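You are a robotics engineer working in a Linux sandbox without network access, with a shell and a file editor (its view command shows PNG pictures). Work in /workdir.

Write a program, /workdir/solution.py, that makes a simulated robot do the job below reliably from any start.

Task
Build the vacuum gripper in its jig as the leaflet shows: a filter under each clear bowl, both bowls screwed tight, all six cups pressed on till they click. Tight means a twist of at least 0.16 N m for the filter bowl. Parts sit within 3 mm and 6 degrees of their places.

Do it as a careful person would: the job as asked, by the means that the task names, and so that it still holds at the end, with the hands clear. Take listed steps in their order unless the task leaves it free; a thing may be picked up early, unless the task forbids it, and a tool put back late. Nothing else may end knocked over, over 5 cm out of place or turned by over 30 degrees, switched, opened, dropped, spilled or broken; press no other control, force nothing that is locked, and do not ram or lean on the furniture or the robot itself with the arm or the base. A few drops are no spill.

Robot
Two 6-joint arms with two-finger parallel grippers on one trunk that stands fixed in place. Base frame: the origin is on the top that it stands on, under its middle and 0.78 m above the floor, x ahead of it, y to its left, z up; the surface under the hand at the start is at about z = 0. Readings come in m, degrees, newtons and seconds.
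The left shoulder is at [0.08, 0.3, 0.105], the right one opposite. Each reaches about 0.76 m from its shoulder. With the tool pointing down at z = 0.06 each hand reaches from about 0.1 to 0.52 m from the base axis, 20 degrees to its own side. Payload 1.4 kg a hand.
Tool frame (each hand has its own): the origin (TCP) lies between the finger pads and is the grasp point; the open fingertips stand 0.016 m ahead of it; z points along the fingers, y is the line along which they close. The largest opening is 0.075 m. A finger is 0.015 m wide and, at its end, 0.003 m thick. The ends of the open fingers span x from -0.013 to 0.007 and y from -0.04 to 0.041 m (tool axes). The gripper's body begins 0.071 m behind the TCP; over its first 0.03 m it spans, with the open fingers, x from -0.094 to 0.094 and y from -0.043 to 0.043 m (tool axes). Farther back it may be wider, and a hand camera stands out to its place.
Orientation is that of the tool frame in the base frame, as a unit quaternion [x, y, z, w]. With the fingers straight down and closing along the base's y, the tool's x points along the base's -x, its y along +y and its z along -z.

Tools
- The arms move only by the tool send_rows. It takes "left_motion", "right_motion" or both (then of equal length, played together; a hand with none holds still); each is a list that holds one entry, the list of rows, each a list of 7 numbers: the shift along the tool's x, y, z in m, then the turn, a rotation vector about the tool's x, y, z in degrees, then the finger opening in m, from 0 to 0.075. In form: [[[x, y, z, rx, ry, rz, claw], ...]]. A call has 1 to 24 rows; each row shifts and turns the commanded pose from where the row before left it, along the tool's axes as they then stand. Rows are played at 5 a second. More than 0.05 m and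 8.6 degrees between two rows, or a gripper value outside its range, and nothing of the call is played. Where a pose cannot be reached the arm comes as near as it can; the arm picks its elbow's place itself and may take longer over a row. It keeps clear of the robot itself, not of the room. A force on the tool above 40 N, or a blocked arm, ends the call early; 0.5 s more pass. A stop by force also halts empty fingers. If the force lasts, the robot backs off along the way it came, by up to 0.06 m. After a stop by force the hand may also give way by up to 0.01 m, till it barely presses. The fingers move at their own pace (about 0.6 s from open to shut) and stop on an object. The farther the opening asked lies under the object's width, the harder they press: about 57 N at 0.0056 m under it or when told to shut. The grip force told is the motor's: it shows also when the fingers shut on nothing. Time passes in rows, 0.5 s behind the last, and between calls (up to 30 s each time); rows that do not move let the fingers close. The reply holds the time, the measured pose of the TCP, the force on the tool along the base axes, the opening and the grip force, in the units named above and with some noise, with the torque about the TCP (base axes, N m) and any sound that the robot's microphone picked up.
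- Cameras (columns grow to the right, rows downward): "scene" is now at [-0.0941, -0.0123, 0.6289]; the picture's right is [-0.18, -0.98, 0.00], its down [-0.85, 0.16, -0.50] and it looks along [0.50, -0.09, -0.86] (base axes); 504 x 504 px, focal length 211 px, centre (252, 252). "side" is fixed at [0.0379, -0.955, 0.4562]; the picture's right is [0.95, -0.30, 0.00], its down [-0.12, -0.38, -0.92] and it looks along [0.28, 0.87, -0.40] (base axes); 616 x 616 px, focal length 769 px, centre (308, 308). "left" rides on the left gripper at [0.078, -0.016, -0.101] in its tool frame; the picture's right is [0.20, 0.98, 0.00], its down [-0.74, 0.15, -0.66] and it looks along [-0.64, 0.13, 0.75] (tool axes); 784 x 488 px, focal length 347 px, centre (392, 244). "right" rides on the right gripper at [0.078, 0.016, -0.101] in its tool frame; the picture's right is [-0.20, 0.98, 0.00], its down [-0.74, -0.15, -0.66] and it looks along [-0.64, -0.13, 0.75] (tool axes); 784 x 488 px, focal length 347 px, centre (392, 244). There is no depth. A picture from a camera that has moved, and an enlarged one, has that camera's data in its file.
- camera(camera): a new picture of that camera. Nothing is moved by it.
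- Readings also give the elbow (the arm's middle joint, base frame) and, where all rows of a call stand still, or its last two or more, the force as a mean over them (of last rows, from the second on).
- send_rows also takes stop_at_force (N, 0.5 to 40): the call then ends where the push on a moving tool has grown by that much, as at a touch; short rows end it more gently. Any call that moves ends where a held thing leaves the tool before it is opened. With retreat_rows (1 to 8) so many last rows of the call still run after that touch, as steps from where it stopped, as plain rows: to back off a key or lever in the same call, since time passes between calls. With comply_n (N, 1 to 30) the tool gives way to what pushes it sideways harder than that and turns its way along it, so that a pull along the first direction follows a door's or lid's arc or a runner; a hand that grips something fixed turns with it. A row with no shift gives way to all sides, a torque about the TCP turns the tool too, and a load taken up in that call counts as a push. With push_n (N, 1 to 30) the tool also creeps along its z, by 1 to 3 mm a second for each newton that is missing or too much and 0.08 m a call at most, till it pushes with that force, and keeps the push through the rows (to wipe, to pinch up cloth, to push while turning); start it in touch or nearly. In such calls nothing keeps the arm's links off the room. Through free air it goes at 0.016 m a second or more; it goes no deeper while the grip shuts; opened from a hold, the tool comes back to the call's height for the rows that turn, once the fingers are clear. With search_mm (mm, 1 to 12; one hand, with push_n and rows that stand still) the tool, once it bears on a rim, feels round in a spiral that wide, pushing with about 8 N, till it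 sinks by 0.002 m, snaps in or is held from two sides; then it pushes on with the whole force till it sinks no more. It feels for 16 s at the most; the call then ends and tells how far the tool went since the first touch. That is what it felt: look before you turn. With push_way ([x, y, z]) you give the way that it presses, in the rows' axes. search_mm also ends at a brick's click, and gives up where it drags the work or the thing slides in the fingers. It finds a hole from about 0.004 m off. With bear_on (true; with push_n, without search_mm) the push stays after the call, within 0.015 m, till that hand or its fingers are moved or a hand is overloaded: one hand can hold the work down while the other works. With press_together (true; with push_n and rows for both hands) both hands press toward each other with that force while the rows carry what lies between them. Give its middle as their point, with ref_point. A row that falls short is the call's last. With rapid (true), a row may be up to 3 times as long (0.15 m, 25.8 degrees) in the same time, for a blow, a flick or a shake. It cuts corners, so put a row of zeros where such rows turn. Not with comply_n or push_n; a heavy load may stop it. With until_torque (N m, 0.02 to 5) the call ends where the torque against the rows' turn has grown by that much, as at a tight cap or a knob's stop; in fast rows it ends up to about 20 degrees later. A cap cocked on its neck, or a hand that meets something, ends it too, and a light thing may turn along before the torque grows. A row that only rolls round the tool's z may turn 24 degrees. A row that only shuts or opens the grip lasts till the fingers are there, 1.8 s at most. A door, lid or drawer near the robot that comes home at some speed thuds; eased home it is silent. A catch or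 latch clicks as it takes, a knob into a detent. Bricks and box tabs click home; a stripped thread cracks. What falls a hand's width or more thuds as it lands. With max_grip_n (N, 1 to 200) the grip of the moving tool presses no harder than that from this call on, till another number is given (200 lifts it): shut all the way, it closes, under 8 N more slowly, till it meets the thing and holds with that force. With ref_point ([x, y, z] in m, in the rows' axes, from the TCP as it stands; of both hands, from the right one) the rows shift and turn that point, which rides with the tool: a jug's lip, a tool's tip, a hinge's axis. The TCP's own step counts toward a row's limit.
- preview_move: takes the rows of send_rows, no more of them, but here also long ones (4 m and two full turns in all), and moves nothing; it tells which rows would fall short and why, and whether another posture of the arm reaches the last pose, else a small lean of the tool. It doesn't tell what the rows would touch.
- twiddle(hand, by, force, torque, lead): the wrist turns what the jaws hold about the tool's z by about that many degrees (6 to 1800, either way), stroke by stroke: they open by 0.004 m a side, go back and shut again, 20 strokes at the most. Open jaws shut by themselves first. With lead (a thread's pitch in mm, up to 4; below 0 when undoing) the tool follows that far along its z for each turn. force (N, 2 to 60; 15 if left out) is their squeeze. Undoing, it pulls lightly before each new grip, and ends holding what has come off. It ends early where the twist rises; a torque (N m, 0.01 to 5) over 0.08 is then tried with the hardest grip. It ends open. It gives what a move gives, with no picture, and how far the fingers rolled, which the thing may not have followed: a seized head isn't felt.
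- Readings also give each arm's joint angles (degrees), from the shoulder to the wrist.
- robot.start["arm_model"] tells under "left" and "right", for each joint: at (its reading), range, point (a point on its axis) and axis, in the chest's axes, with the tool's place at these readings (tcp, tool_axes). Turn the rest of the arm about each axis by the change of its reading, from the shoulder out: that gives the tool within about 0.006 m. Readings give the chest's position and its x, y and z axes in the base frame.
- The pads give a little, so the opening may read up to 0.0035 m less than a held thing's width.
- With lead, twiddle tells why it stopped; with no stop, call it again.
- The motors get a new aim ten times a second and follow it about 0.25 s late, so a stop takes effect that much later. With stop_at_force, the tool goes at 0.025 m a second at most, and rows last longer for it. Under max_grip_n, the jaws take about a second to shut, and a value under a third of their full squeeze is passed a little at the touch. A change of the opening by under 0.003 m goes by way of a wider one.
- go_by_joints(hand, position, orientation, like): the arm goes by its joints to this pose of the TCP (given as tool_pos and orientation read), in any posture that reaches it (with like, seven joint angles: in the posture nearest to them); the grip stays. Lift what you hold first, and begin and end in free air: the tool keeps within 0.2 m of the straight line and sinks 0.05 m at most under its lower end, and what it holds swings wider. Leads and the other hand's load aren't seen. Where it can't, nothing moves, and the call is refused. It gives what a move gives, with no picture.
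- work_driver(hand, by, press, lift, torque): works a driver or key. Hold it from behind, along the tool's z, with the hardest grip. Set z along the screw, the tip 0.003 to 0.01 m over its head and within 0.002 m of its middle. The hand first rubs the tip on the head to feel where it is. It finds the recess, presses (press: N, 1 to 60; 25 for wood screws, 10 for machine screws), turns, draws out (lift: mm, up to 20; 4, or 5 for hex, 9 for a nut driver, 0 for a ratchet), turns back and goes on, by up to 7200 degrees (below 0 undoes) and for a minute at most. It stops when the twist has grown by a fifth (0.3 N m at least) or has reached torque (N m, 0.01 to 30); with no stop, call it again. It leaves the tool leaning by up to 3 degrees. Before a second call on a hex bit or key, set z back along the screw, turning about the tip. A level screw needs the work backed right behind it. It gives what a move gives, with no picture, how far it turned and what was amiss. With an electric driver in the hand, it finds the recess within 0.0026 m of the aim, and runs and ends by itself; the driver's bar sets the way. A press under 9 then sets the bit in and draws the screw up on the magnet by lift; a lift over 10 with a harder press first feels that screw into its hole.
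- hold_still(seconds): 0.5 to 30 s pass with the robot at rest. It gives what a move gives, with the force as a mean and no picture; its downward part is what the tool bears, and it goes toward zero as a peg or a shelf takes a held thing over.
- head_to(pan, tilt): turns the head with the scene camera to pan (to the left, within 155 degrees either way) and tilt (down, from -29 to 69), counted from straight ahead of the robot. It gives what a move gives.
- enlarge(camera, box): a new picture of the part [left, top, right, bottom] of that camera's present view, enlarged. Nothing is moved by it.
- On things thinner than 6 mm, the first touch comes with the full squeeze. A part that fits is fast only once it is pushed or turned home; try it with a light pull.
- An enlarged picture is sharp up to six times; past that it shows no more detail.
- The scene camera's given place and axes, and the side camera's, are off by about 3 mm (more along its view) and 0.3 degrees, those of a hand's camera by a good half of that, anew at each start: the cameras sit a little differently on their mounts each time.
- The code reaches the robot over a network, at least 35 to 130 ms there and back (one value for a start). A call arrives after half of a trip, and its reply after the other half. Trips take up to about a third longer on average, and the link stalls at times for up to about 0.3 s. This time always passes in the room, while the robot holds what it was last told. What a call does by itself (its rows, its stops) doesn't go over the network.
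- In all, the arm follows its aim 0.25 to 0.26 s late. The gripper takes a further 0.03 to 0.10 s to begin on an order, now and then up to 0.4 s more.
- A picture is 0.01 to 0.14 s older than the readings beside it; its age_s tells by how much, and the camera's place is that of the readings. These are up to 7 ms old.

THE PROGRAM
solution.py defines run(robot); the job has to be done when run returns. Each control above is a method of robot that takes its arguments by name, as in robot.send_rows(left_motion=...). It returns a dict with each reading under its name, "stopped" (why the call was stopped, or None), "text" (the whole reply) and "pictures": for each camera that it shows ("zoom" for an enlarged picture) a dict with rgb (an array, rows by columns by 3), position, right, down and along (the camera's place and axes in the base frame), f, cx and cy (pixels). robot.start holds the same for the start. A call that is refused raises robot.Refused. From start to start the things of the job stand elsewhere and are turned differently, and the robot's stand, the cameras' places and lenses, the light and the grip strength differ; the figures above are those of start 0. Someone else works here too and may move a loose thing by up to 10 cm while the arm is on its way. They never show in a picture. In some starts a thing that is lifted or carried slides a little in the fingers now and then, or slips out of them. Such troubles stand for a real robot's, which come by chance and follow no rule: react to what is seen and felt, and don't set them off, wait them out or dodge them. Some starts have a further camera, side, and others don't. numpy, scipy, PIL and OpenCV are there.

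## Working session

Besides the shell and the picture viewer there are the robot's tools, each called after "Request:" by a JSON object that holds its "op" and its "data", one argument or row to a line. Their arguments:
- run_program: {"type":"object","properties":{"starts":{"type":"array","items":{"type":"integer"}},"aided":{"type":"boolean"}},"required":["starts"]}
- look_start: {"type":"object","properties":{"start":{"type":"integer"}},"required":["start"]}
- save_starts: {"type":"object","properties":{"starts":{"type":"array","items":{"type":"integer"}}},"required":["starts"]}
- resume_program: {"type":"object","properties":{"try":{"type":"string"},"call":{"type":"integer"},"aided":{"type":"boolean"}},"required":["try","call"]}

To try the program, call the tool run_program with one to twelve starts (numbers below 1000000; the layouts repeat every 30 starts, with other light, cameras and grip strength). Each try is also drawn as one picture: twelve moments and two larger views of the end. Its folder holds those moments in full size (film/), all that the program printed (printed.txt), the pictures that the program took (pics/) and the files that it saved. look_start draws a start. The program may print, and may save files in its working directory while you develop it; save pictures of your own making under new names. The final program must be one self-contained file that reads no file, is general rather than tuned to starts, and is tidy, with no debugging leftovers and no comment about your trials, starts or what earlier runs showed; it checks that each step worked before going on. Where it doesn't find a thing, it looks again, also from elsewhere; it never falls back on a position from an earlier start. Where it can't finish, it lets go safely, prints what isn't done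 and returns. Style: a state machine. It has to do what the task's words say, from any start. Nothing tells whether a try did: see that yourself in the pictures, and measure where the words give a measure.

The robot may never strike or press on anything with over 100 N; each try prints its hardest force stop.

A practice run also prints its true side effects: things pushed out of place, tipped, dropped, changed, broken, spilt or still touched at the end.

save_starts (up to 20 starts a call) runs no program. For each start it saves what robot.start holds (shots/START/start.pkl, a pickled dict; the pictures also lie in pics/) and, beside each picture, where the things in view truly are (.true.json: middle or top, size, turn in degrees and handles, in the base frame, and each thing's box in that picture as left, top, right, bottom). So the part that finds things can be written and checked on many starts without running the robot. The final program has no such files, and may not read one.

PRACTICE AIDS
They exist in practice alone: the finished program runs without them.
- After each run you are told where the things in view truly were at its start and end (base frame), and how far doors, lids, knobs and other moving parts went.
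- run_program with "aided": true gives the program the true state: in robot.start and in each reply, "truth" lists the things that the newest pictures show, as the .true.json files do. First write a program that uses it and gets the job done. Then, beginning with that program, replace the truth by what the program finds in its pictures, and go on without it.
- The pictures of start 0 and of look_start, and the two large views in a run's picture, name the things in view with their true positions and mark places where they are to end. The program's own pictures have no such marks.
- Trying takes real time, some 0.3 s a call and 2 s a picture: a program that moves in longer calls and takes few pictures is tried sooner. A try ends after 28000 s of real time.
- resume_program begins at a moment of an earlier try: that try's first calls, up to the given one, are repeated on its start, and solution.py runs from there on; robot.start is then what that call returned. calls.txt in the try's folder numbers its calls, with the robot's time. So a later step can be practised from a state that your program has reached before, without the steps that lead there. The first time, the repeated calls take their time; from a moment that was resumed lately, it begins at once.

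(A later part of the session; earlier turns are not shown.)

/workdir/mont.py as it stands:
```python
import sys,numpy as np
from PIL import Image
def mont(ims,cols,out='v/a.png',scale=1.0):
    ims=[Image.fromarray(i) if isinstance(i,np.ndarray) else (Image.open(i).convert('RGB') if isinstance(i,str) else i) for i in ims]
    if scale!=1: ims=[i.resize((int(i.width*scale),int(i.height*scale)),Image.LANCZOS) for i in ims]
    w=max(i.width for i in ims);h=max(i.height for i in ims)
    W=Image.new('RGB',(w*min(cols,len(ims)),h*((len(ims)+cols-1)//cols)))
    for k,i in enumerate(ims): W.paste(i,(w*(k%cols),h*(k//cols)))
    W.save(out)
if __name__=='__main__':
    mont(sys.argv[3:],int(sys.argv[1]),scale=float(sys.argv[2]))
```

```bash
cd /workdir && cat s/h_job.py
```

```text
# ---------------------------------------------------------------- the state machine

MOST_SETBACKS = 24
TILES = [(0.36, 0.27), (0.36, 0.0), (0.36, -0.27), (0.36, -0.52)]
OUTER_TILES = [(x, y) for x in (0.18, 0.52) for y in (0.45, 0.15, -0.15, -0.4, -0.62)]
THREAD = 0.002    # how far a bowl sinks in a turn
SNUG, TIGHT = 0.18, 0.33    # N m, as read at the wrist


class Job:
    """Each state is a method that returns the next one. Trouble in any of them leads to recover.

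    locate > survey > choose > fetch > mount > (press) > release > choose ... > inspect
                             > fetch > set_down > choose
                             > screw > choose
    """

    def __init__(self, robot):
        self.robot, self.head = robot, Camera(robot, 'scene')
        self.arms = [Arm(robot, side) for side in ('left', 'right')]
        self.arm, self.bench, self.overview = self.arms[0], None, None
        self.transfer, self.way, self.seat = None, None, None
        self.drift = np.eye(4)    # from the bench's frame to where the working arm last saw things
        self.setbacks, self.ghosts = 0, []

    def run(self):
        state = self.locate
        while state:
            DEV.state(self, state)
            try:
                state = state()
            except (Trouble, self.robot.Refused) as trouble:
                print(f'{state.__name__}: {trouble}')
                self.setbacks += 1
                state = self.recover if self.bench and self.setbacks < MOST_SETBACKS else self.give_up

    # ------------------------------------------------------------ states

    def locate(self):
        """Swings the arms out of the head camera's view and finds the manifold."""
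        for arm in self.arms:
            arm.drive([arm.q + 15 * DEG * SHOULDER, PARKED])
            arm.parked = True
        level = np.array([1, 1, 1e-4, 1e-4, 1e-4, 1])
        for pan, tilt in ((-5, 57), (-25, 52), (20, 52), (0, 66), (0, 45)):
            self.robot.head_to(pan=pan, tilt=tilt)
            self.overview = self.head.take()
            ahead = direction(pan * DEG, 0.0) * 0.3
            pose = seek_brass(self.overview, frame(p=ahead), ahead, level * [0.08, 0.15, 1, 1, 1, 0.15], 60000)
            view = self.head.take(self.overview.pose, carry(pose, 0.05 * UP), 0.17)
            pose = seek_brass(view, pose, pose[:3, 3], level * [0.006, 0.006, 1, 1, 1, 0.05])
            pose, hits = fit(MANIFOLD, view, pose, level * [0.005, 0.005, 1, 1, 1, 0.05], colour='brass')
            DEV.located(view, pose, hits)
            if hits.sum() > 60 and hits.mean() > 0.2:
                self.bench = Bench(pose, self.overview, self.arms)
                return self.survey
        raise Trouble('the manifold is not in sight')

    def survey(self):
        """Finds the loose parts with the head camera, and with the hands' cameras if those needed next are not seen."""
        bench = self.bench
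        for arm in self.arms:
            self.park(arm)
        bench.parts, bench.rests = [], []
        for xy in TILES:
            self.scan(self.head.take(self.overview.pose, np.r_[xy, 0.02], 0.2), rests=True)
        for xy in OUTER_TILES:
            if any(self.lacking(kind) for kind in KINDS):
                self.scan(self.head.take(self.overview.pose, np.r_[xy, 0.02], 0.2))
        for arm in self.arms:
            for xy in grid([0.45, 0.2], np.array([-0.25, -0.05, 0.15]) * np.sign(arm.link.points[0, 1]) + arm.link.points[0, 1]):
                wanted = [seat.kind for seat in bench.seats if not seat.filled]
                if wanted and not any(part.kind is wanted[0] for part in bench.parts):
                    self.use(arm)
                    for q in vantages(arm, bench, bench.floor(xy + grid([-0.08, 0, 0.08], [-0.08, 0, 0.08])), 1):
                        travel(arm, bench, q)
                        self.scan(arm.look())
        DEV.surveyed(self)
        return self.choose

    def choose(self):
        """Takes the leaflet's next step: filters, bowls, small cups, large cups."""
        bench, todo = self.bench, [seat for seat in self.bench.seats if not seat.done]
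        if not todo:
            return self.inspect
        kind = todo[0].kind
        for self.seat in todo:
            if self.seat.kind is kind and self.seat.filled:
                return self.screw
        parts, goals = [part for part in bench.parts if part.kind is kind], bench.wanting(kind)
        if not parts:
            raise Trouble(f'no {kind.name} is in sight')
        for part in parts:
            if bench.seat_under(part):
                parts, goals = [part], [bench.seat_under(part)]
        self.transfer = route(self.arms, bench, parts, goals, self.whim) or self.way_clearing(parts)
        if not self.transfer:
            raise Trouble(f'no way to bring a {kind.name} to its place')
        DEV.chosen(self.transfer)
        self.use(self.transfer.arm)
        return self.fetch

    def fetch(self):
        arm, part = self.arm, self.transfer.part
        grip = grip_poses(arm, part.kind, self.transfer.grip[None])[0]
        self.approach(part, lambda: grip, lambda: self.sight_part(part))
        tool = self.drift @ self.way.tool
        arm.settle(shifted(tool, 0.03 * UP), 0.0015)
        arm.move(shifted(tool, 0.012 * UP))
        arm.settle(tool, 0.0008)
        arm.fingers(0.0)
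        if not arm.grips(part.kind):
            raise Trouble(f'the fingers missed the {part.kind.name}')
        arm.load = Part(part.kind, grip)
        self.bench.parts.remove(part)
        self.seat = self.transfer.place
        if self.bench.seat_under(part) is self.seat:
            return self.press
        arm.rise(ABOVE)
        return self.mount if isinstance(self.transfer.place, Seat) else self.set_down

    def set_down(self):
        """Puts the load on a free spot, to be gripped anew or by the other hand."""
        arm, place = self.arm, self.transfer.place
        self.approach(place, lambda: arm.load.pose, self.sight_load)
        arm.settle(arm.placing(shifted(place.pose, 0.012 * UP)), 0.0015)
        if self.lower(place.pose) > 0.005:
            raise Trouble(f'the {place.kind.name} met something on the way down')
        self.bench.parts.append(Part(place.kind, self.bench.rested(arm.held)))
        self.let_go(self.way.opening)
        return self.choose

    def mount(self):
        """Lowers the load on to its spigot, thread or barb; if it stands on the rim, it tries again a little aside."""
        arm, seat, kind = self.arm, self.seat, self.seat.kind
        self.approach(seat, lambda: arm.load.pose, self.sight_both)
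        over = (kind.mouth - kind.seated + 0.003) * UP
        for aside in np.array([(0, 0, 0), (0, 0, 0), (1.2, 0, 0), (-1.2, 0, 0), (0, 1.2, 0), (0, -1.2, 0)]) * MM:
            target = shifted(self.drift @ seat.pose, aside)
            arm.settle(arm.placing(shifted(target, over)), 0.001 if kind is BOWL else 0.0005)
            if self.lower(target) < (0.008 if kind is BOWL else 0.003):
                return self.release if kind in (FILTER, BOWL) else self.press
            arm.move(arm.placing(shifted(target, over + 0.004 * UP)))
            self.sight_both()
        raise Trouble(f'the {kind.name} does not go on')

    def press(self):
        """Presses a cup till it clicks. One that stays silent has to hold against a light pull."""
        arm, pose = self.arm, self.arm.pose
        arm.sounds = ''
        for push in (3, 5, 7, 9, 12, 15):
            arm.move(pose, push)
            DEV.log('press', push, arm.held.pose[:3, 3] / MM, arm.sounds)
            if arm.sounds:
                break
        if 'snap' not in arm.sounds:
            arm.move(pose, -4)
            if arm.pose[2, 3] > pose[2, 3] + 0.002:
                raise Trouble(f'the {self.seat.kind.name} did not click')
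        return self.release

    def release(self):
        """Lets go of a mounted part and looks whether it sits."""
        arm, seat = self.arm, self.seat
        self.let_go(self.way.opening)
        seat.filled = True
        if not self.sits(self.sight_seat(seat), seat, 0.008 if seat.kind is BOWL else 0.003):
            seat.filled = False
            raise Trouble(f'the {seat.kind.name} does not sit in its place')
        seat.done = seat.kind is not BOWL
        return self.choose

    def screw(self):
        """Turns a bowl home, stroke by stroke, about the axis of its thread."""
        seat = self.seat
        arm, rolls, above, opening = self.plan_strokes(seat)
        self.use(arm)
        arm.opening = opening
        travel(arm, self.bench, above)
        self.sight_manifold()
        bowl = self.sight_seat(seat)
        if not self.sits(bowl, seat, 0.012):
            seat.filled = False
            raise Trouble('the bowl is not on its thread')
        axis, grip = self.drift @ seat.pose, inv(grip_poses(arm, BOWL, GRIPS[GRIP_COSTS.argmin(), None])[0])
        height, snug = carry(inv(axis), bowl.pose[:3, 3])[2], 0.0

        def tool(roll):
            return axis @ frame(turn(np.multiply.outer(roll, UP)), max(height, 0) * UP) @ grip

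        arm.settle(shifted(tool(rolls[0]), 0.03 * UP), 0.0015)
        while height > -1.5 * THREAD:
            arm.settle(tool(rolls[0]), 0.0008)
            arm.fingers(0.0)
            if not arm.grips(BOWL):
                raise Trouble('the fingers missed the bowl')
            roll = rolls[0]
            while roll > rolls[1]:
                step = 4 * DEG if snug else np.clip((height / THREAD - 0.6) * 360 * DEG, 8 * DEG, 48 * DEG)
                step = min(step, roll - rolls[1] + 1e-6)
                arm.follow(tool(roll - np.linspace(0, step, int(step / (7.9 * DEG)) + 2)[1:]), push=2, until_torque=0.6)
                roll, height = roll - step, height - step * THREAD / (360 * DEG)
                snug = snug + step if arm.moment[2] > SNUG else 0.0
                DEV.log('turn', round(roll / DEG), round(height / MM, 2), carry(inv(axis) @ arm.pose @ inv(grip), np.zeros(3)) / MM, arm.moment[2], (arm.aim - arm.q)[5] / DEG, arm.width)
                if (arm.moment[2] > TIGHT and snug > 10 * DEG) or snug > 50 * DEG:
                    self.let_go(opening)
                    self.sight_manifold()
                    if not self.sits(self.sight_seat(seat), seat, 0.002):
                        raise Trouble('the bowl is stiff before it is down')
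                    seat.done = True
                    return self.choose
            arm.move(arm.pose)
            arm.fingers(opening)
            arm.follow(tool(np.linspace(roll, rolls[0], 26)[1:]))
        raise Trouble('the bowl turns without getting tight')

    def inspect(self):
        """With the hands clear, looks whether every bowl and cup is still in its place."""
        for arm in self.arms:
            self.park(arm)
        view = self.head.take(self.overview.pose, carry(self.bench.pose, 0.08 * UP), 0.16)
        for seat in self.bench.seats:
            if seat.kind is not FILTER and measure(view, seat.part, 0.002, 1 * DEG).score < 0.6 * SURE:
                seat.filled = seat.done = False
                raise Trouble(f'a {seat.kind.name} is no longer in its place')
        print('The gripper is built.')
        return None

    def recover(self):
        """Gets the working arm free: a load is set down, an empty hand opens and rises. Then everything is looked at anew."""
        arm = self.arm
        if arm.load and arm.grips(arm.load.kind):
            if arm.pose[2, 3] < 0.14:
                arm.rise(0.025)
            self.sight_load()
            self.transfer = self.put_by()
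            if self.transfer:
                return self.set_down
        self.let_go(max(float(arm.width) + 0.01, 0.045))
        return self.survey

    def give_up(self):
        for arm in self.arms:
            try:
                self.arm = arm
                if arm.load and arm.grips(arm.load.kind):
                    self.lower(shifted(arm.held.pose, -arm.held.pose[2, 3] * UP))
                if not arm.parked:
                    self.let_go(OPEN)
                if self.bench:
                    self.park(arm)
            except (Trouble, self.robot.Refused) as trouble:
                print(f'give_up: {trouble}')
        names = [seat.kind.name for seat in self.bench.seats if not seat.done] if self.bench else ['everything']
        print('Not done:', ', '.join(names) or 'the last check')
        return None

    # ------------------------------------------------------------ looking

    def scan(self, view, rests=False):
        """Adds the parts that the view shows to the bench, as many of each kind as are wanted."""
        bench = self.bench
        view.hidden |= view.shadow(hulls(MANIFOLD, bench.pose) + bench.seated_hulls())
        scanner, empty = Scanner(view), [seat.pose[:3, 3] + 0.002 * UP for seat in bench.seats if not seat.filled]
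        found = scanner.parts(np.vstack([bench.spots, *empty]))
        DEV.scanned(view, found)
        for part in found:
            part.score -= 0.1 * sum(ghost.kind is part.kind and norm(ghost.centre - part.centre) < 0.015 for ghost in self.ghosts)
            part.pose, seat = bench.rested(part), bench.seat_under(part)
            if seat and seat.kind in (FILTER, BOWL):
                seat.filled, seat.done = True, seat.kind is FILTER
        found, bench.parts = sorted(found + bench.parts, key=lambda part: -part.score), []
        for part in found:
            seat, alike = bench.seat_under(part), [other for other in bench.parts if other.kind is part.kind]
            if len(alike) < len(bench.wanting(part.kind)) and not (seat and seat.filled) and all(norm(part.centre - other.centre) > 0.016 for other in bench.parts):
                bench.parts.append(part)
        if rests:
            bench.rests += [spot for spot in scanner.plain(bench.floor(grid(np.arange(0.15, 0.45, 0.045), np.arange(-0.5, 0.4, 0.05))))
                            if bench.is_level(spot) and all(norm(spot - other) > 0.01 for other in bench.rests)]

    def lacking(self, kind):
        return sum(part.kind is kind and part.score > 1.2 * SURE for part in self.bench.parts) < len(self.bench.wanting(kind))

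    def sight_manifold(self):
        """Measures the manifold with the working hand's camera. The arm learns from it, and what is left over is the drift."""
        arm, bench = self.arm, self.bench
        view, pose = arm.look(), bench.pose
        view.hidden |= ndimage.binary_dilation(view.shadow(bench.seated_hulls() + (arm.held.hulls if arm.load else [])), iterations=3)
        slack = np.repeat([0.007, 0.05] if arm.sights < 3 else [0.002, 0.01], 3)
        if arm.sights < 3:
            pose = seek_brass(view, pose, arm.pose[:3, 3], slack)
        pose, hits = fit(MANIFOLD, view, pose, slack, (8, 6, 4, 3, 2, 2), 'brass', carry(inv(pose), arm.pose[:3, 3]))
        DEV.sighted(self, view, pose, hits)
        if hits.sum() < 30 or hits.mean() < 0.2:
            raise Trouble(f'the {arm.side} camera does not make out the manifold')
        relative = inv(arm.pose) @ pose
        if hits.sum() > 80:
            arm.link.learn(arm.q, bench.pose @ inv(relative), np.diag(np.repeat([0.5 * MM, 0.15 * DEG], 3) ** 2))
            arm.sights += 1
        self.drift = arm.pose @ relative @ inv(bench.pose)

    def sight_part(self, part):
        seen = measure(self.arm.look(part.centre, 0.05), part, 0.008, np.array([2, 2, 8]) * DEG)
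        if seen.score < SURE:
            self.ghosts.append(part)
            raise Trouble(f'the {part.kind.name} is not where it was seen')
        part.pose = self.bench.rested(seen)
        self.drift = frame(p=seen.centre - part.centre)

    def sight_load(self):
        """Measures how the load sits in the fingers."""
        arm, kind = self.arm, self.arm.load.kind
        if not arm.grips(kind):
            raise Trouble(f'the {kind.name} has slipped out')
        view, tilt = arm.look(arm.held.centre, 0.036), np.abs(arm.pose[:3, 1])
        seen = measure(view, arm.held, 0.002, (1 + 3 * tilt) * DEG)
        if seen.score < 1.2 * SURE:
            seen = max(seen, measure(view, arm.held, 0.007, (2 + 20 * tilt) * DEG), key=lambda part: part.score)
        if seen.score < 0.7 * SURE:
            raise Trouble(f'the {kind.name} is not made out in the fingers')
        seen = Part(kind, inv(arm.pose) @ seen.pose)
        arm.load.pose = posed(kind, seen.centre, seen.axis, np.array([0.0, 1, 0]))
        arm.midplanes.append(carry(arm.load.pose, kind.hold * UP)[1])

    def sight_both(self):
        self.sight_load()
        self.sight_manifold()

    def sight_seat(self, seat):
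        part = Part(seat.kind, self.drift @ shifted(seat.pose, 0.003 * UP * (seat.kind is BOWL)))
        return measure(self.arm.look(part.centre, 0.04), part, 0.003, 1 * DEG)

    def sits(self, part, seat, proud):
        """Whether the part was seen upright on the seat, at most that much too high."""
        x, y, z = carry(inv(self.drift @ seat.pose), part.pose[:3, 3])
        DEV.log('sits', np.array([x, y, z]) / MM, angle(part.axis, UP) / DEG)
        return part.score > 0.7 * SURE and np.hypot(x, y) < 0.003 and -0.004 < z < proud and angle(part.axis, UP) < 6 * DEG

    # ------------------------------------------------------------ moving

    @property
    def whim(self):
        """Chance in the planner's costs, so that what went wrong is tried another way."""
        return min(0.5 * self.setbacks, 3.0)

    def park(self, arm):
        if not arm.parked:
            self.arm = arm
            travel(arm, self.bench, PARKED)
            arm.parked = True

    def use(self, arm):
        """Makes it the working arm. A new one first learns its geometry from several views of the manifold."""
        for other in self.arms:
            if other is not arm:
                self.park(other)
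        self.arm = arm
        for q in vantages(arm, self.bench, self.bench.landmarks, 8) if arm.sights < 4 else []:
            if arm.sights < 4:
                travel(arm, self.bench, q)
                self.sight_manifold()

    def approach(self, place, grip, sight):
        """Goes above the place and looks; the way down is planned again from what is seen."""
        arm = self.arm
        for attempt in range(4):
            self.way = ways(arm, self.bench, place, grip()[None], near=3.0 if attempt else 0.3)[0]
            if self.way.tool is None:
                raise Trouble(f'no room for the {arm.side} hand at the {place.kind.name}\'s place')
            if not arm.load:
                arm.opening = self.way.opening
            if attempt and norm(self.way.above - arm.q) < 0.2:
                return
            travel(arm, self.bench, self.way.above)
            sight()
        raise Trouble(f'the {place.kind.name} keeps moving')

    def lower(self, target):
        """Lowers the load gently towards the target till it sinks no more; returns how far above that it stays."""
        arm, stalls = self.arm, 0
        height = arm.held.pose[2, 3] - target[2, 3]
        while stalls < 2 and height > -0.002:
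            arm.move(arm.placing(shifted(target, UP * (height - np.clip(height / 5, 0.002, 0.005)))), push=stalls)
            before, height = height, arm.held.pose[2, 3] - target[2, 3]
            stalls = stalls + 1 if before - height < 0.0004 else 0
            DEV.log('lower', (arm.held.pose[:3, 3] - target[:3, 3]) / MM, arm.held.axis[:2] / DEG, (arm.aim - arm.q) / FRICTION)
        return height

    def let_go(self, opening):
        arm = self.arm
        arm.move(arm.pose)
        arm.load = None
        arm.fingers(min(opening, OPEN))
        arm.rise(ABOVE)

    def plan_strokes(self, seat):
        """The arm that can turn the bowl farthest in one stroke, that stroke's first and last roll, the joint angles above its start, and the opening."""
        options = []
        for arm in self.arms:
            grip = grip_poses(arm, BOWL, GRIPS[GRIP_COSTS.argmin(), None])[0]
            cost, above, opening = rate_tools(arm, self.bench, BOWL, seat.pose @ ROLLS @ inv(grip), ABOVE, seat)
            for first in range(24):
                run = (first - np.arange(13)) % 24
                smooth = np.r_[True, np.abs(np.diff(above[run, 5])) < 30 * DEG]
                run = run[np.cumprod(smooth & (cost[run] < 8)) > 0]
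                if len(run) > 2:
                    rolls = np.array([first, first - len(run) + 1]) * 15 * DEG
                    options.append((len(run) - cost[run].mean() - 3 * arm.parked, arm, rolls, above[first], opening[run].min()))
        if not options:
            raise Trouble('no room to turn the bowl')
        return max(options, key=lambda option: option[0])[1:]

    def put_by(self):
        """The best free spot for the load, in any way that it can rest."""
        arm, kind = self.arm, self.arm.load.kind
        for axes in ([UP], direction(np.arange(8) * 45 * DEG, kind.lean), [-UP]):
            options = [Transfer(ways(arm, self.bench, place, arm.load.pose[None], near=1.0)[0].cost + self.whim * RANDOM.random(), arm, None, None, place)
                       for place in rest_places(self.bench, kind, axes)]
            best = min(options, key=lambda option: option.cost, default=None)
            if best and np.isfinite(best.cost):
                return best
        return None

    def way_clearing(self, parts):
        """A transfer that takes a neighbour away from parts that cannot be gripped."""
        def nearness(point):
            return min(norm(point - part.centre) for part in parts)

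        for other in sorted((other for other in self.bench.parts if other not in parts), key=lambda other: nearness(other.centre))[:3]:
            goals = [place for place in rest_places(self.bench, other.kind, [UP]) if nearness(place.centre) > 0.13]
            transfer = nearness(other.centre) < 0.11 and route(self.arms, self.bench, [other], goals, self.whim)
            if transfer:
                return transfer
        return None


def run(robot):
    Job(robot).run()
```

```bash
cd /workdir && cat x/ctl.py dv.py build.py plan_test.py; ls x runs
```

```text
def run(robot):
    a = Arm(robot, 'right'); rec = []
    q0 = np.array([10, 25, 85, 55, 90, 10]) * DEG - np.array([0, 10, 0, 0, 0, 0]) * DEG
    def step(q, tag, **k):
        a.drive([q], **k); rec.append((tag, a.aim.copy(), a.q.copy()))
    def centre(tag):
        out = []
        for s in (1, -1):
            a.drive([q0 - s * 3 * DEG, q0], pause=2, pace=0.01); out.append((a.aim - a.q) / DEG)
        print(tag, 'centre', (out[0] + out[1]) / 2, 'half', (out[0] - out[1]) / 2)
    centre('start')
    for i in range(2): a.drive([PARKED, q0 + [0, 0, 0, 0, 0, 1.5], q0])
    centre('travel')
    T = a.link.pose(q0)
    for i in range(2):
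        a.follow(T @ frame(turn(np.linspace(0, 1.5, 13)[1:, None] * UP))); a.follow(T @ frame(turn(np.linspace(1.5, 0, 13)[1:, None] * UP)))
    centre('rolls')
    for i in range(2):
        a.follow(T @ frame(turn(np.linspace(0, 1.5, 13)[1:, None] * UP)), until_torque=0.6); a.follow(T @ frame(turn(np.linspace(1.5, 0, 13)[1:, None] * UP)))
    centre('torque')
    a.anchor(); centre('anchored')
    for base in (q0, np.array([-20, 45, 45, 70, 90, -40]) * DEG):
        step(base, 'go'); sign = np.ones(6)
        for i in range(45):
            sign = np.where(RANDOM.random(6) < 0.2, -sign, sign)
            step(a.aim + sign * RANDOM.choice([0.03, 0.1, 0.2, 0.4, 0.7], 6) * DEG, 'small')
    a.drive([], pause=5); rec.append(('wait', a.aim.copy(), a.q.copy()))
    pickle.dump(rec, open('rec.pkl', 'wb'))
import pickle,time,json,glob,os,sys
for f in sorted(glob.glob('/workdir/s/[a-z]_*.py')): exec(compile(open(f).read(),f,'exec'))
from mont import mont
from PIL import Image
np.set_printoptions(precision=2,suppress=True,linewidth=200)
def dec(p): return {**p,'rgb':cv2.imdecode(p['rgb'],-1)}
def draw(v,pieces,pose,im=None,col=None,colour=None):
    if im is None: im=(255*(v.rgb/255)**0.7).astype(np.uint8)
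    o=outline(pieces,v,inv(v.pose)@pose)
    if not len(o.uv): return im
    off,w=nearest_edges(v,o,2,colour)
    for uv,g in zip(np.round(o.uv).astype(int),(w>0)&(np.abs(off)<1)): im[uv[1]:uv[1]+2,uv[0]:uv[0]+2]=col or((0,255,0) if g else (255,0,255))
    return im
def truth(s):
    T={}
    for f in glob.glob(f'/workdir/shots/{s%30}/pics/*.true.json'):
        for t in json.load(open(f))['things']: T[(t['name'],tuple(t['centre']))]=t
    return list(T.values())
def man_at(s):
    c=[t for t in truth(s) if t['name']=='gripper leaflet'][0]['centre']
    return np.array([0.265 if c[0]<0.52 else 0.315,round((c[1]-0.205+0.02)/0.05)*0.05-0.02,0])
NAME={'large bellows cup':LARGE,'small bellows cup':SMALL,'filter bowl':BOWL,'filter':FILTER}

def loadv(f):
    d=pickle.load(open(f,'rb'));rgb=cv2.imdecode(d['rgb'],-1)
    v=View(dict(rgb=rgb,right=[1,0,0],down=[0,1,0],along=[0,0,1],position=[0,0,0],f=d['f'],cx=d['centre'][0]+.5,cy=d['centre'][1]+.5),d['pose'])
    v.hidden=np.unpackbits(d['hidden'])[:v.hidden.size].reshape(v.hidden.shape)>0
    return v,d
class Fake:
    Refused=KeyError
    def __init__(s,n): s.start=pickle.load(open(f'/workdir/shots/{n%30}/start.pkl','rb'))
import sys,glob,re
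final=len(sys.argv)>1 and sys.argv[1]=='final'
src=''.join(open(f).read() for f in sorted(glob.glob('/workdir/s/[a-y]_*.py')))
if final: src=''.join(l for l in src.splitlines(True) if not l.strip().startswith('DEV.'))
else: src+=open('/workdir/s/z_dev.py').read()+''.join(open(f).read() for f in sys.argv[1:])
compile(src,'solution.py','exec');open('/workdir/solution.py','w').write(src);print(len(src.splitlines()),'lines')
exec(open('/workdir/dv.py').read())
def world(s):
    r=Fake(s);arms=[Arm(r,h) for h in('left','right')];M=man_at(s)
    def room(self,view):
        xs,ys,zs=(np.arange(l,h,CELL) for l,h in ROOM.T);X,Y,Z=np.meshgrid(xs-M[0],ys-M[1],zs,indexing='ij')
        so=(abs(Y-.205)<.215)&(Z<(X-.132)*LEAFLET_SLOPE)|(abs(X-.256)<.035)&(abs(Y+.068)<.036)&(Z<.069)|(X>.27)&(abs(Y+.363)<.13)&(Z<.12)
        return ndimage.distance_transform_edt(~so).astype(np.float32)*CELL-CELL/2
    Bench.map_room=room
    b=Bench(frame(p=M),None,arms)
    for t in truth(s):
        if t['name'] in NAME:
            k=NAME[t['name']];c=np.array(t['centre']);a=UP if t['tilt']<30 else direction(0.,k.lean)
            p=Part(k,posed(k,c,a));p.pose=b.rested(p)
            if all(norm(p.centre-o.centre)>.01 for o in b.parts): b.parts.append(p)
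    b.rests=[x for x in b.floor(grid(np.arange(0.15,0.45,0.045),np.arange(-0.5,0.4,0.05))) if b.is_level(x) and all(norm(x-p.centre)>.04 for p in b.parts)]
    for a in arms:a.parked=True;a.q=PARKED
    return arms,b
if __name__=='__main__':
  for s in map(int,sys.argv[1:]):
    arms,b=world(s);t=time.time();out=[];n=len(b.parts)
    for i in range(25):
        todo=[x for x in b.seats if not x.filled]
        if not todo:break
        k=todo[0].kind;ps=[p for p in b.parts if p.kind is k]
        if not ps: out.append('none');todo[0].filled=True;continue
        tr=route(arms,b,ps,b.wanting(k),0)
        if not tr: out.append('FAIL '+k.name+str([p.centre-b.pose[:3,3] for p in ps]));todo[0].filled=True;b.parts.remove(ps[0]);continue
        out.append(f"{k.name[0]}{tr.arm.side[0].upper()}{tr.grip[0]/DEG:.0f}{'s' if tr.grip[1]>.01 else ''}:{tr.cost:.0f}"+('' if isinstance(tr.place,Seat) else '>' if tr.place.axis[2]>.9 else '_'))
        b.parts.remove(tr.part)
        if isinstance(tr.place,Seat):tr.place.filled=True
        else:b.parts.append(tr.place)
        for a in arms:a.parked=a is not tr.arm
    print(s,n,'%.0fs'%(time.time()-t),' '.join(out),flush=True)
runs:
003_start3
004_start3
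005_start9
006_start15
006_start21
006_start4
007_start28
008_start28
009_start28
010_start28
011_start0
012_start28
013_start35
013_start47
013_start48
013_start49
013_start50
013_start55
014_start30
015_start30

x:
ctl.py
```

```bash
cd /workdir && grep -v CREEP runs/014_start30/log.txt | grep -v '^   turn' | cut -c1-150 | awk 'NR<130'
```

```text
== locate left t=0.0 real=0 cpu=0
   located d001 [ 319.66 -119.68    0.04] [ 0.   -0.   -0.09] 260 0.57
== survey left t=14.4 real=8 cpu=1
   scan d003 l0.76 l0.75 l0.75 s0.69 f0.61 f0.46 f0.47 f0.48
   scan d004 l0.75 l0.75 s0.69 f0.68 b0.68 f0.65 f0.63 b0.56 f0.56 b0.52 f0.49 f0.47 f0.46 f0.46
   scan d005 l0.78 s0.76 b0.63 b0.59 b0.56 f0.53 f0.50 f0.47 f0.48
   scan d006 l0.78 f0.73 b0.63 f0.52 f0.51 s0.51 f0.49
   part large cup 0.78 [ 440.89 -363.29   26.  ] [0. 0. 1.]
   part large cup 0.76 [379.58 147.15  26.  ] [0. 0. 1.]
   part small cup 0.76 [ 262.31 -286.69   26.  ] [0. 0. 1.]
   part large cup 0.75 [379.57 227.27  26.  ] [0. 0. 1.]
   part large cup 0.75 [300.68 146.51  26.  ] [0. 0. 1.]
   part filter 0.73 [ 395.46 -498.57   23.  ] [0. 0. 1.]
   part small cup 0.69 [243.83 153.91  26.  ] [0. 0. 1.]
   part filter 0.68 [399.84  59.36  23.  ] [0. 0. 1.]
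   part bowl 0.68 [292.37  49.25  31.  ] [0. 0. 1.]
   part bowl 0.63 [ 383.87 -442.54   31.  ] [0. 0. 1.]
   rests 22
== choose left t=14.4 real=18 cpu=7
   chosen filter right cost 7.45 grip 10 7.0 [ 395.46 -498.57   23.  ] -> Seat [ 319.58 -173.69   48.53] [-0. -0.  1.]
   travel 3 44 54
   sight d007 [ 2.76  3.56 -0.92] [-0.37 -1.61  1.01] 331 0.66
   travel 10 41 59
   sight d008 [ 0.65 -1.74  0.02] [ 0.08 -0.21  0.02] 293 0.68
   travel 2 45 45
   sight d009 [-0.4  -0.1   0.63] [-0.86 -0.17 -0.13] 222 0.6
   travel 0 30 30
   sight d010 [ 2.39 -0.27  0.46] [ 0.37 -0.11 -0.2 ] 284 0.64
== fetch right t=39.8 real=29 cpu=9
   travel 11 26 33
   measure d011 filter score 0.86 hits 0.82 moved [-4.95  0.18  0.69] axis 0.82
   settle 1 [-0.2  -0.72  0.37]
   settle 3 [ 0.64 -0.29  1.33]
== mount right t=55.2 real=38 cpu=9
   travel 11 8 24
   measure d012 filter score 0.51 hits 0.81 moved [2.49 0.51 1.44] axis 0.25
   measure d013 filter score 0.5 hits 0.59 moved [2.61 0.13 1.57] axis 2.02
   sight d014 [ 0.49 -0.64 -0.2 ] [ 0.02 -0.15 -0.29] 440 0.62
   settle 2 [-0.17 -0.15 -0.01]
   lower [-0.24 -0.08 13.62] [0.14 0.02] [ 0.11  0.11  1.48 -1.38  0.21  0.05]
   lower [1.89 0.23 9.58] [-0.21  0.13] [-0.16  0.05  1.12  0.75 -0.7   0.21]
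   lower [1.89 0.34 9.35] [-0.2   0.01] [-0.02 -0.59  2.19 -1.31 -1.19  0.27]
   lower [1.84 0.38 6.26] [-0.32 -0.01] [ 0.03 -0.35  1.24  1.28 -1.76  0.41]
   lower [1.99 0.76 5.12] [-0.29 -0.15] [ 0.16  0.3   1.29  0.55 -1.32  0.35]
   lower [1.84 0.41 3.84] [-0.27 -0.12] [ 0.61  0.32  1.61  0.68 -0.05  0.51]
   lower [2.   0.64 2.11] [-0.32 -0.11] [ 0.71  0.3   1.45  1.12 -0.2   0.87]
   lower [ 1.8   0.88 -0.1 ] [-0.39 -0.12] [ 0.32  0.38  1.05  2.06 -0.63  0.56]
   lower [ 1.87  0.37 -1.48] [-0.29 -0.13] [ 0.23  0.65  1.26  2.4  -0.7  -0.08]
   lower [ 1.84  0.68 -1.6 ] [-0.31 -0.16] [ 0.56  0.82  1.97 -0.15 -0.67  0.73]
   lower [ 1.78  0.68 -1.66] [-0.39 -0.19] [ 0.71  1.47  2.2   0.27 -0.72  0.82]
== release right t=74.0 real=57 cpu=10
   measure d015 filter score 0.87 hits 0.73 moved [ 0.78  0.46 -0.71] axis 0.55
   sits [ 0.67  0.54 -0.71] 0.61
== choose right t=78.5 real=61 cpu=11
   chosen filter right cost 7.18 grip 20 7.0 [399.84  59.36  23.  ] -> Seat [319.74 -65.69  48.54] [-0. -0.  1.]
== fetch right t=78.5 real=62 cpu=11
   travel 10 18 48
   measure d016 filter score 0.86 hits 0.74 moved [ 1.25  0.52 -0.35] axis 1.32
   settle 1 [-0.61 -0.4  -0.4 ]
   settle 2 [-0.47  0.24  0.32]
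== mount right t=91.7 real=70 cpu=12
   travel 9 8 8
   measure d017 filter score 0.6 hits 0.84 moved [1.38 0.91 0.83] axis 0.69
   sight d018 [-1.92  0.75 -0.67] [0.18 0.08 0.21] 330 0.62
   settle 4 [-0.58  0.37  0.5 ]
   lower [ 1.03  0.39 12.8 ] [-0.02 -0.17] [ 2.14  0.14  0.88 -0.04  1.12  0.9 ]
   lower [ 1.32  1.22 11.61] [-0.27 -0.23] [ 1.31  0.31  1.26 -0.05  1.22  1.3 ]
   lower [1.4  1.19 9.91] [-0.12 -0.36] [ 0.8   0.41  1.45  1.02  0.73 -0.06]
   lower [1.47 0.94 8.  ] [-0.13 -0.39] [1.97 0.46 1.11 2.9  1.71 0.53]
   lower [1.14 1.56 6.19] [-0.   -0.21] [1.51 0.13 1.67 1.92 1.99 0.57]
   lower [1.32 1.43 4.65] [-0.07 -0.32] [ 1.88 -0.73  1.64  0.29  2.11 -0.15]
   lower [1.14 1.62 4.43] [-0.14 -0.3 ] [ 1.33 -0.73  2.08 -0.38  1.82  0.06]
   lower [1.   1.57 1.36] [-0.26 -0.28] [ 0.89  0.4   1.08  3.16  1.23 -0.31]
   lower [1.42 1.29 1.16] [-0.24 -0.34] [ 0.06  0.69  1.23  1.85  1.67 -0.35]
   lower [ 1.19  1.17 -1.37] [-0.15 -0.28] [ 0.62  1.    1.41  3.9   1.52 -0.09]
   lower [ 1.33  1.33 -1.2 ] [-0.22 -0.36] [1.01 0.82 1.55 0.03 1.82 0.13]
   lower [ 0.79  1.74 -1.4 ] [-0.24 -0.27] [0.38 1.38 2.27 1.28 1.33 0.17]
== release right t=111.9 real=92 cpu=12
   measure d019 filter score 0.88 hits 0.76 moved [ 1.35  0.95 -0.92] axis 0.43
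   sits [ 1.28  1.03 -0.92] 0.43
== choose right t=116.4 real=97 cpu=13
   chosen bowl right cost 5.99 grip 20 7.0 [ 383.87 -442.54   31.  ] -> Seat [ 319.58 -173.69   39.03] [-0. -0.  1.]
== fetch right t=116.4 real=97 cpu=13
   travel 10 15 44
   measure d020 bowl score 0.77 hits 0.78 moved [-2.11  0.67  3.98] axis 1.94
   settle 1 [ 0.34 -0.19  1.33]
   settle 1 [-0.   -0.49 -0.33]
== mount right t=128.7 real=106 cpu=14
   travel 18 3 33
   measure d021 bowl score 0.69 hits 0.84 moved [ 1.08  0.95 -0.3 ] axis 1.37
   sight d022 [ 0.32 -0.17 -0.51] [-0.04  0.02 -0.2 ] 345 0.63
   settle 1 [0.11 0.49 1.36]
   lower [-0.15 -0.09 34.8 ] [-0.19 -0.04] [-1.52 -0.85  0.39 -0.28 -1.44 -1.03]
   lower [-0.79 -0.04 27.22] [0.2  0.03] [-1.57  0.57 -0.18  0.58 -1.21 -1.2 ]
   lower [ 0.39 -0.11 22.2 ] [0.12 0.01] [-0.83  0.22  1.26 -1.34  0.25 -1.23]
   lower [-0.19  0.23 17.62] [0.04 0.03] [-0.1  -0.49  1.34 -1.48  0.18  0.32]
   lower [-0.08  0.52 13.41] [-0.12 -0.07] [-1.11  0.42  0.79 -0.16 -0.37 -0.61]
   lower [-0.11  0.6   9.24] [0.29 0.13] [-2.01 -0.07  1.05 -0.83 -0.54 -0.9 ]
   lower [-0.42 -0.08  7.58] [-0.23  0.01] [-2.06 -0.29  0.58 -0.41 -1.14 -1.14]
   lower [0.57 0.25 6.23] [-0.22 -0.06] [-1.59  0.95  0.63 -0.42 -1.45 -1.3 ]
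   lower [ 0.68 -0.1   6.21] [-0.22 -0.04] [-1.13  1.21  1.39 -1.71 -1.61 -1.32]
   lower [0.35 0.31 6.02] [-0.2  -0.06] [-0.19  1.82  2.28 -1.55 -1.35  0.42]
== release right t=145.0 real=127 cpu=15
   measure d023 bowl score 0.8 hits 0.82 moved [-0.01  0.13  3.77] axis 0.89
   sits [-0.28 -0.08  6.78] 0.86
== choose right t=149.5 real=131 cpu=15
== screw right t=149.5 real=131 cpu=15
   travel 10 16 43
   sight d024 [ 0.29 -1.15  0.25] [ 0.05 -0.19 -0.04] 171 0.5
   measure d025 bowl score 0.8 hits 0.87 moved [ 0.25 -0.78  5.05] axis 0.23
   sits [ 0.18 -0.72  8.05] 0.29
   settle 0 [0.42 1.31 1.04]
   settle 2 [0.17 0.37 1.55]
   settle 1 [ 0.17 -0.45  0.87]
   settle 1 [-0.33  0.14  0.55]
   settle 1 [-0.04  0.32  0.09]
   settle 2 [-0.87  0.21 -0.45]
   settle 1 [ 0.33  0.63 -0.68]
   sight d026 [ 0.49  0.69 -0.28] [ 0.27 -0.03  0.14] 166 0.61
   measure d027 bowl score 0.84 hits 0.85 moved [-0.18  0.21 -1.95] axis 0.42
   sits [-0.08  0.09  1.05] 0.52
== choose right t=269.3 real=275 cpu=17
   chosen bowl right cost 6.2 grip 20 7.0 [292.37  49.25  31.  ] -> Seat [319.74 -65.69  39.04] [-0. -0.  1.]
== fetch right t=269.3 real=275 cpu=17
   travel 10 14 35
   measure d028 bowl score 0.6 hits 0.71 moved [-0.61  0.43  1.59] axis 4.7
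   settle 3 [-1.04 -0.28  1.19]
   settle 1 [-0.42  0.21  0.28]
== mount right t=286.2 real=285 cpu=17
```

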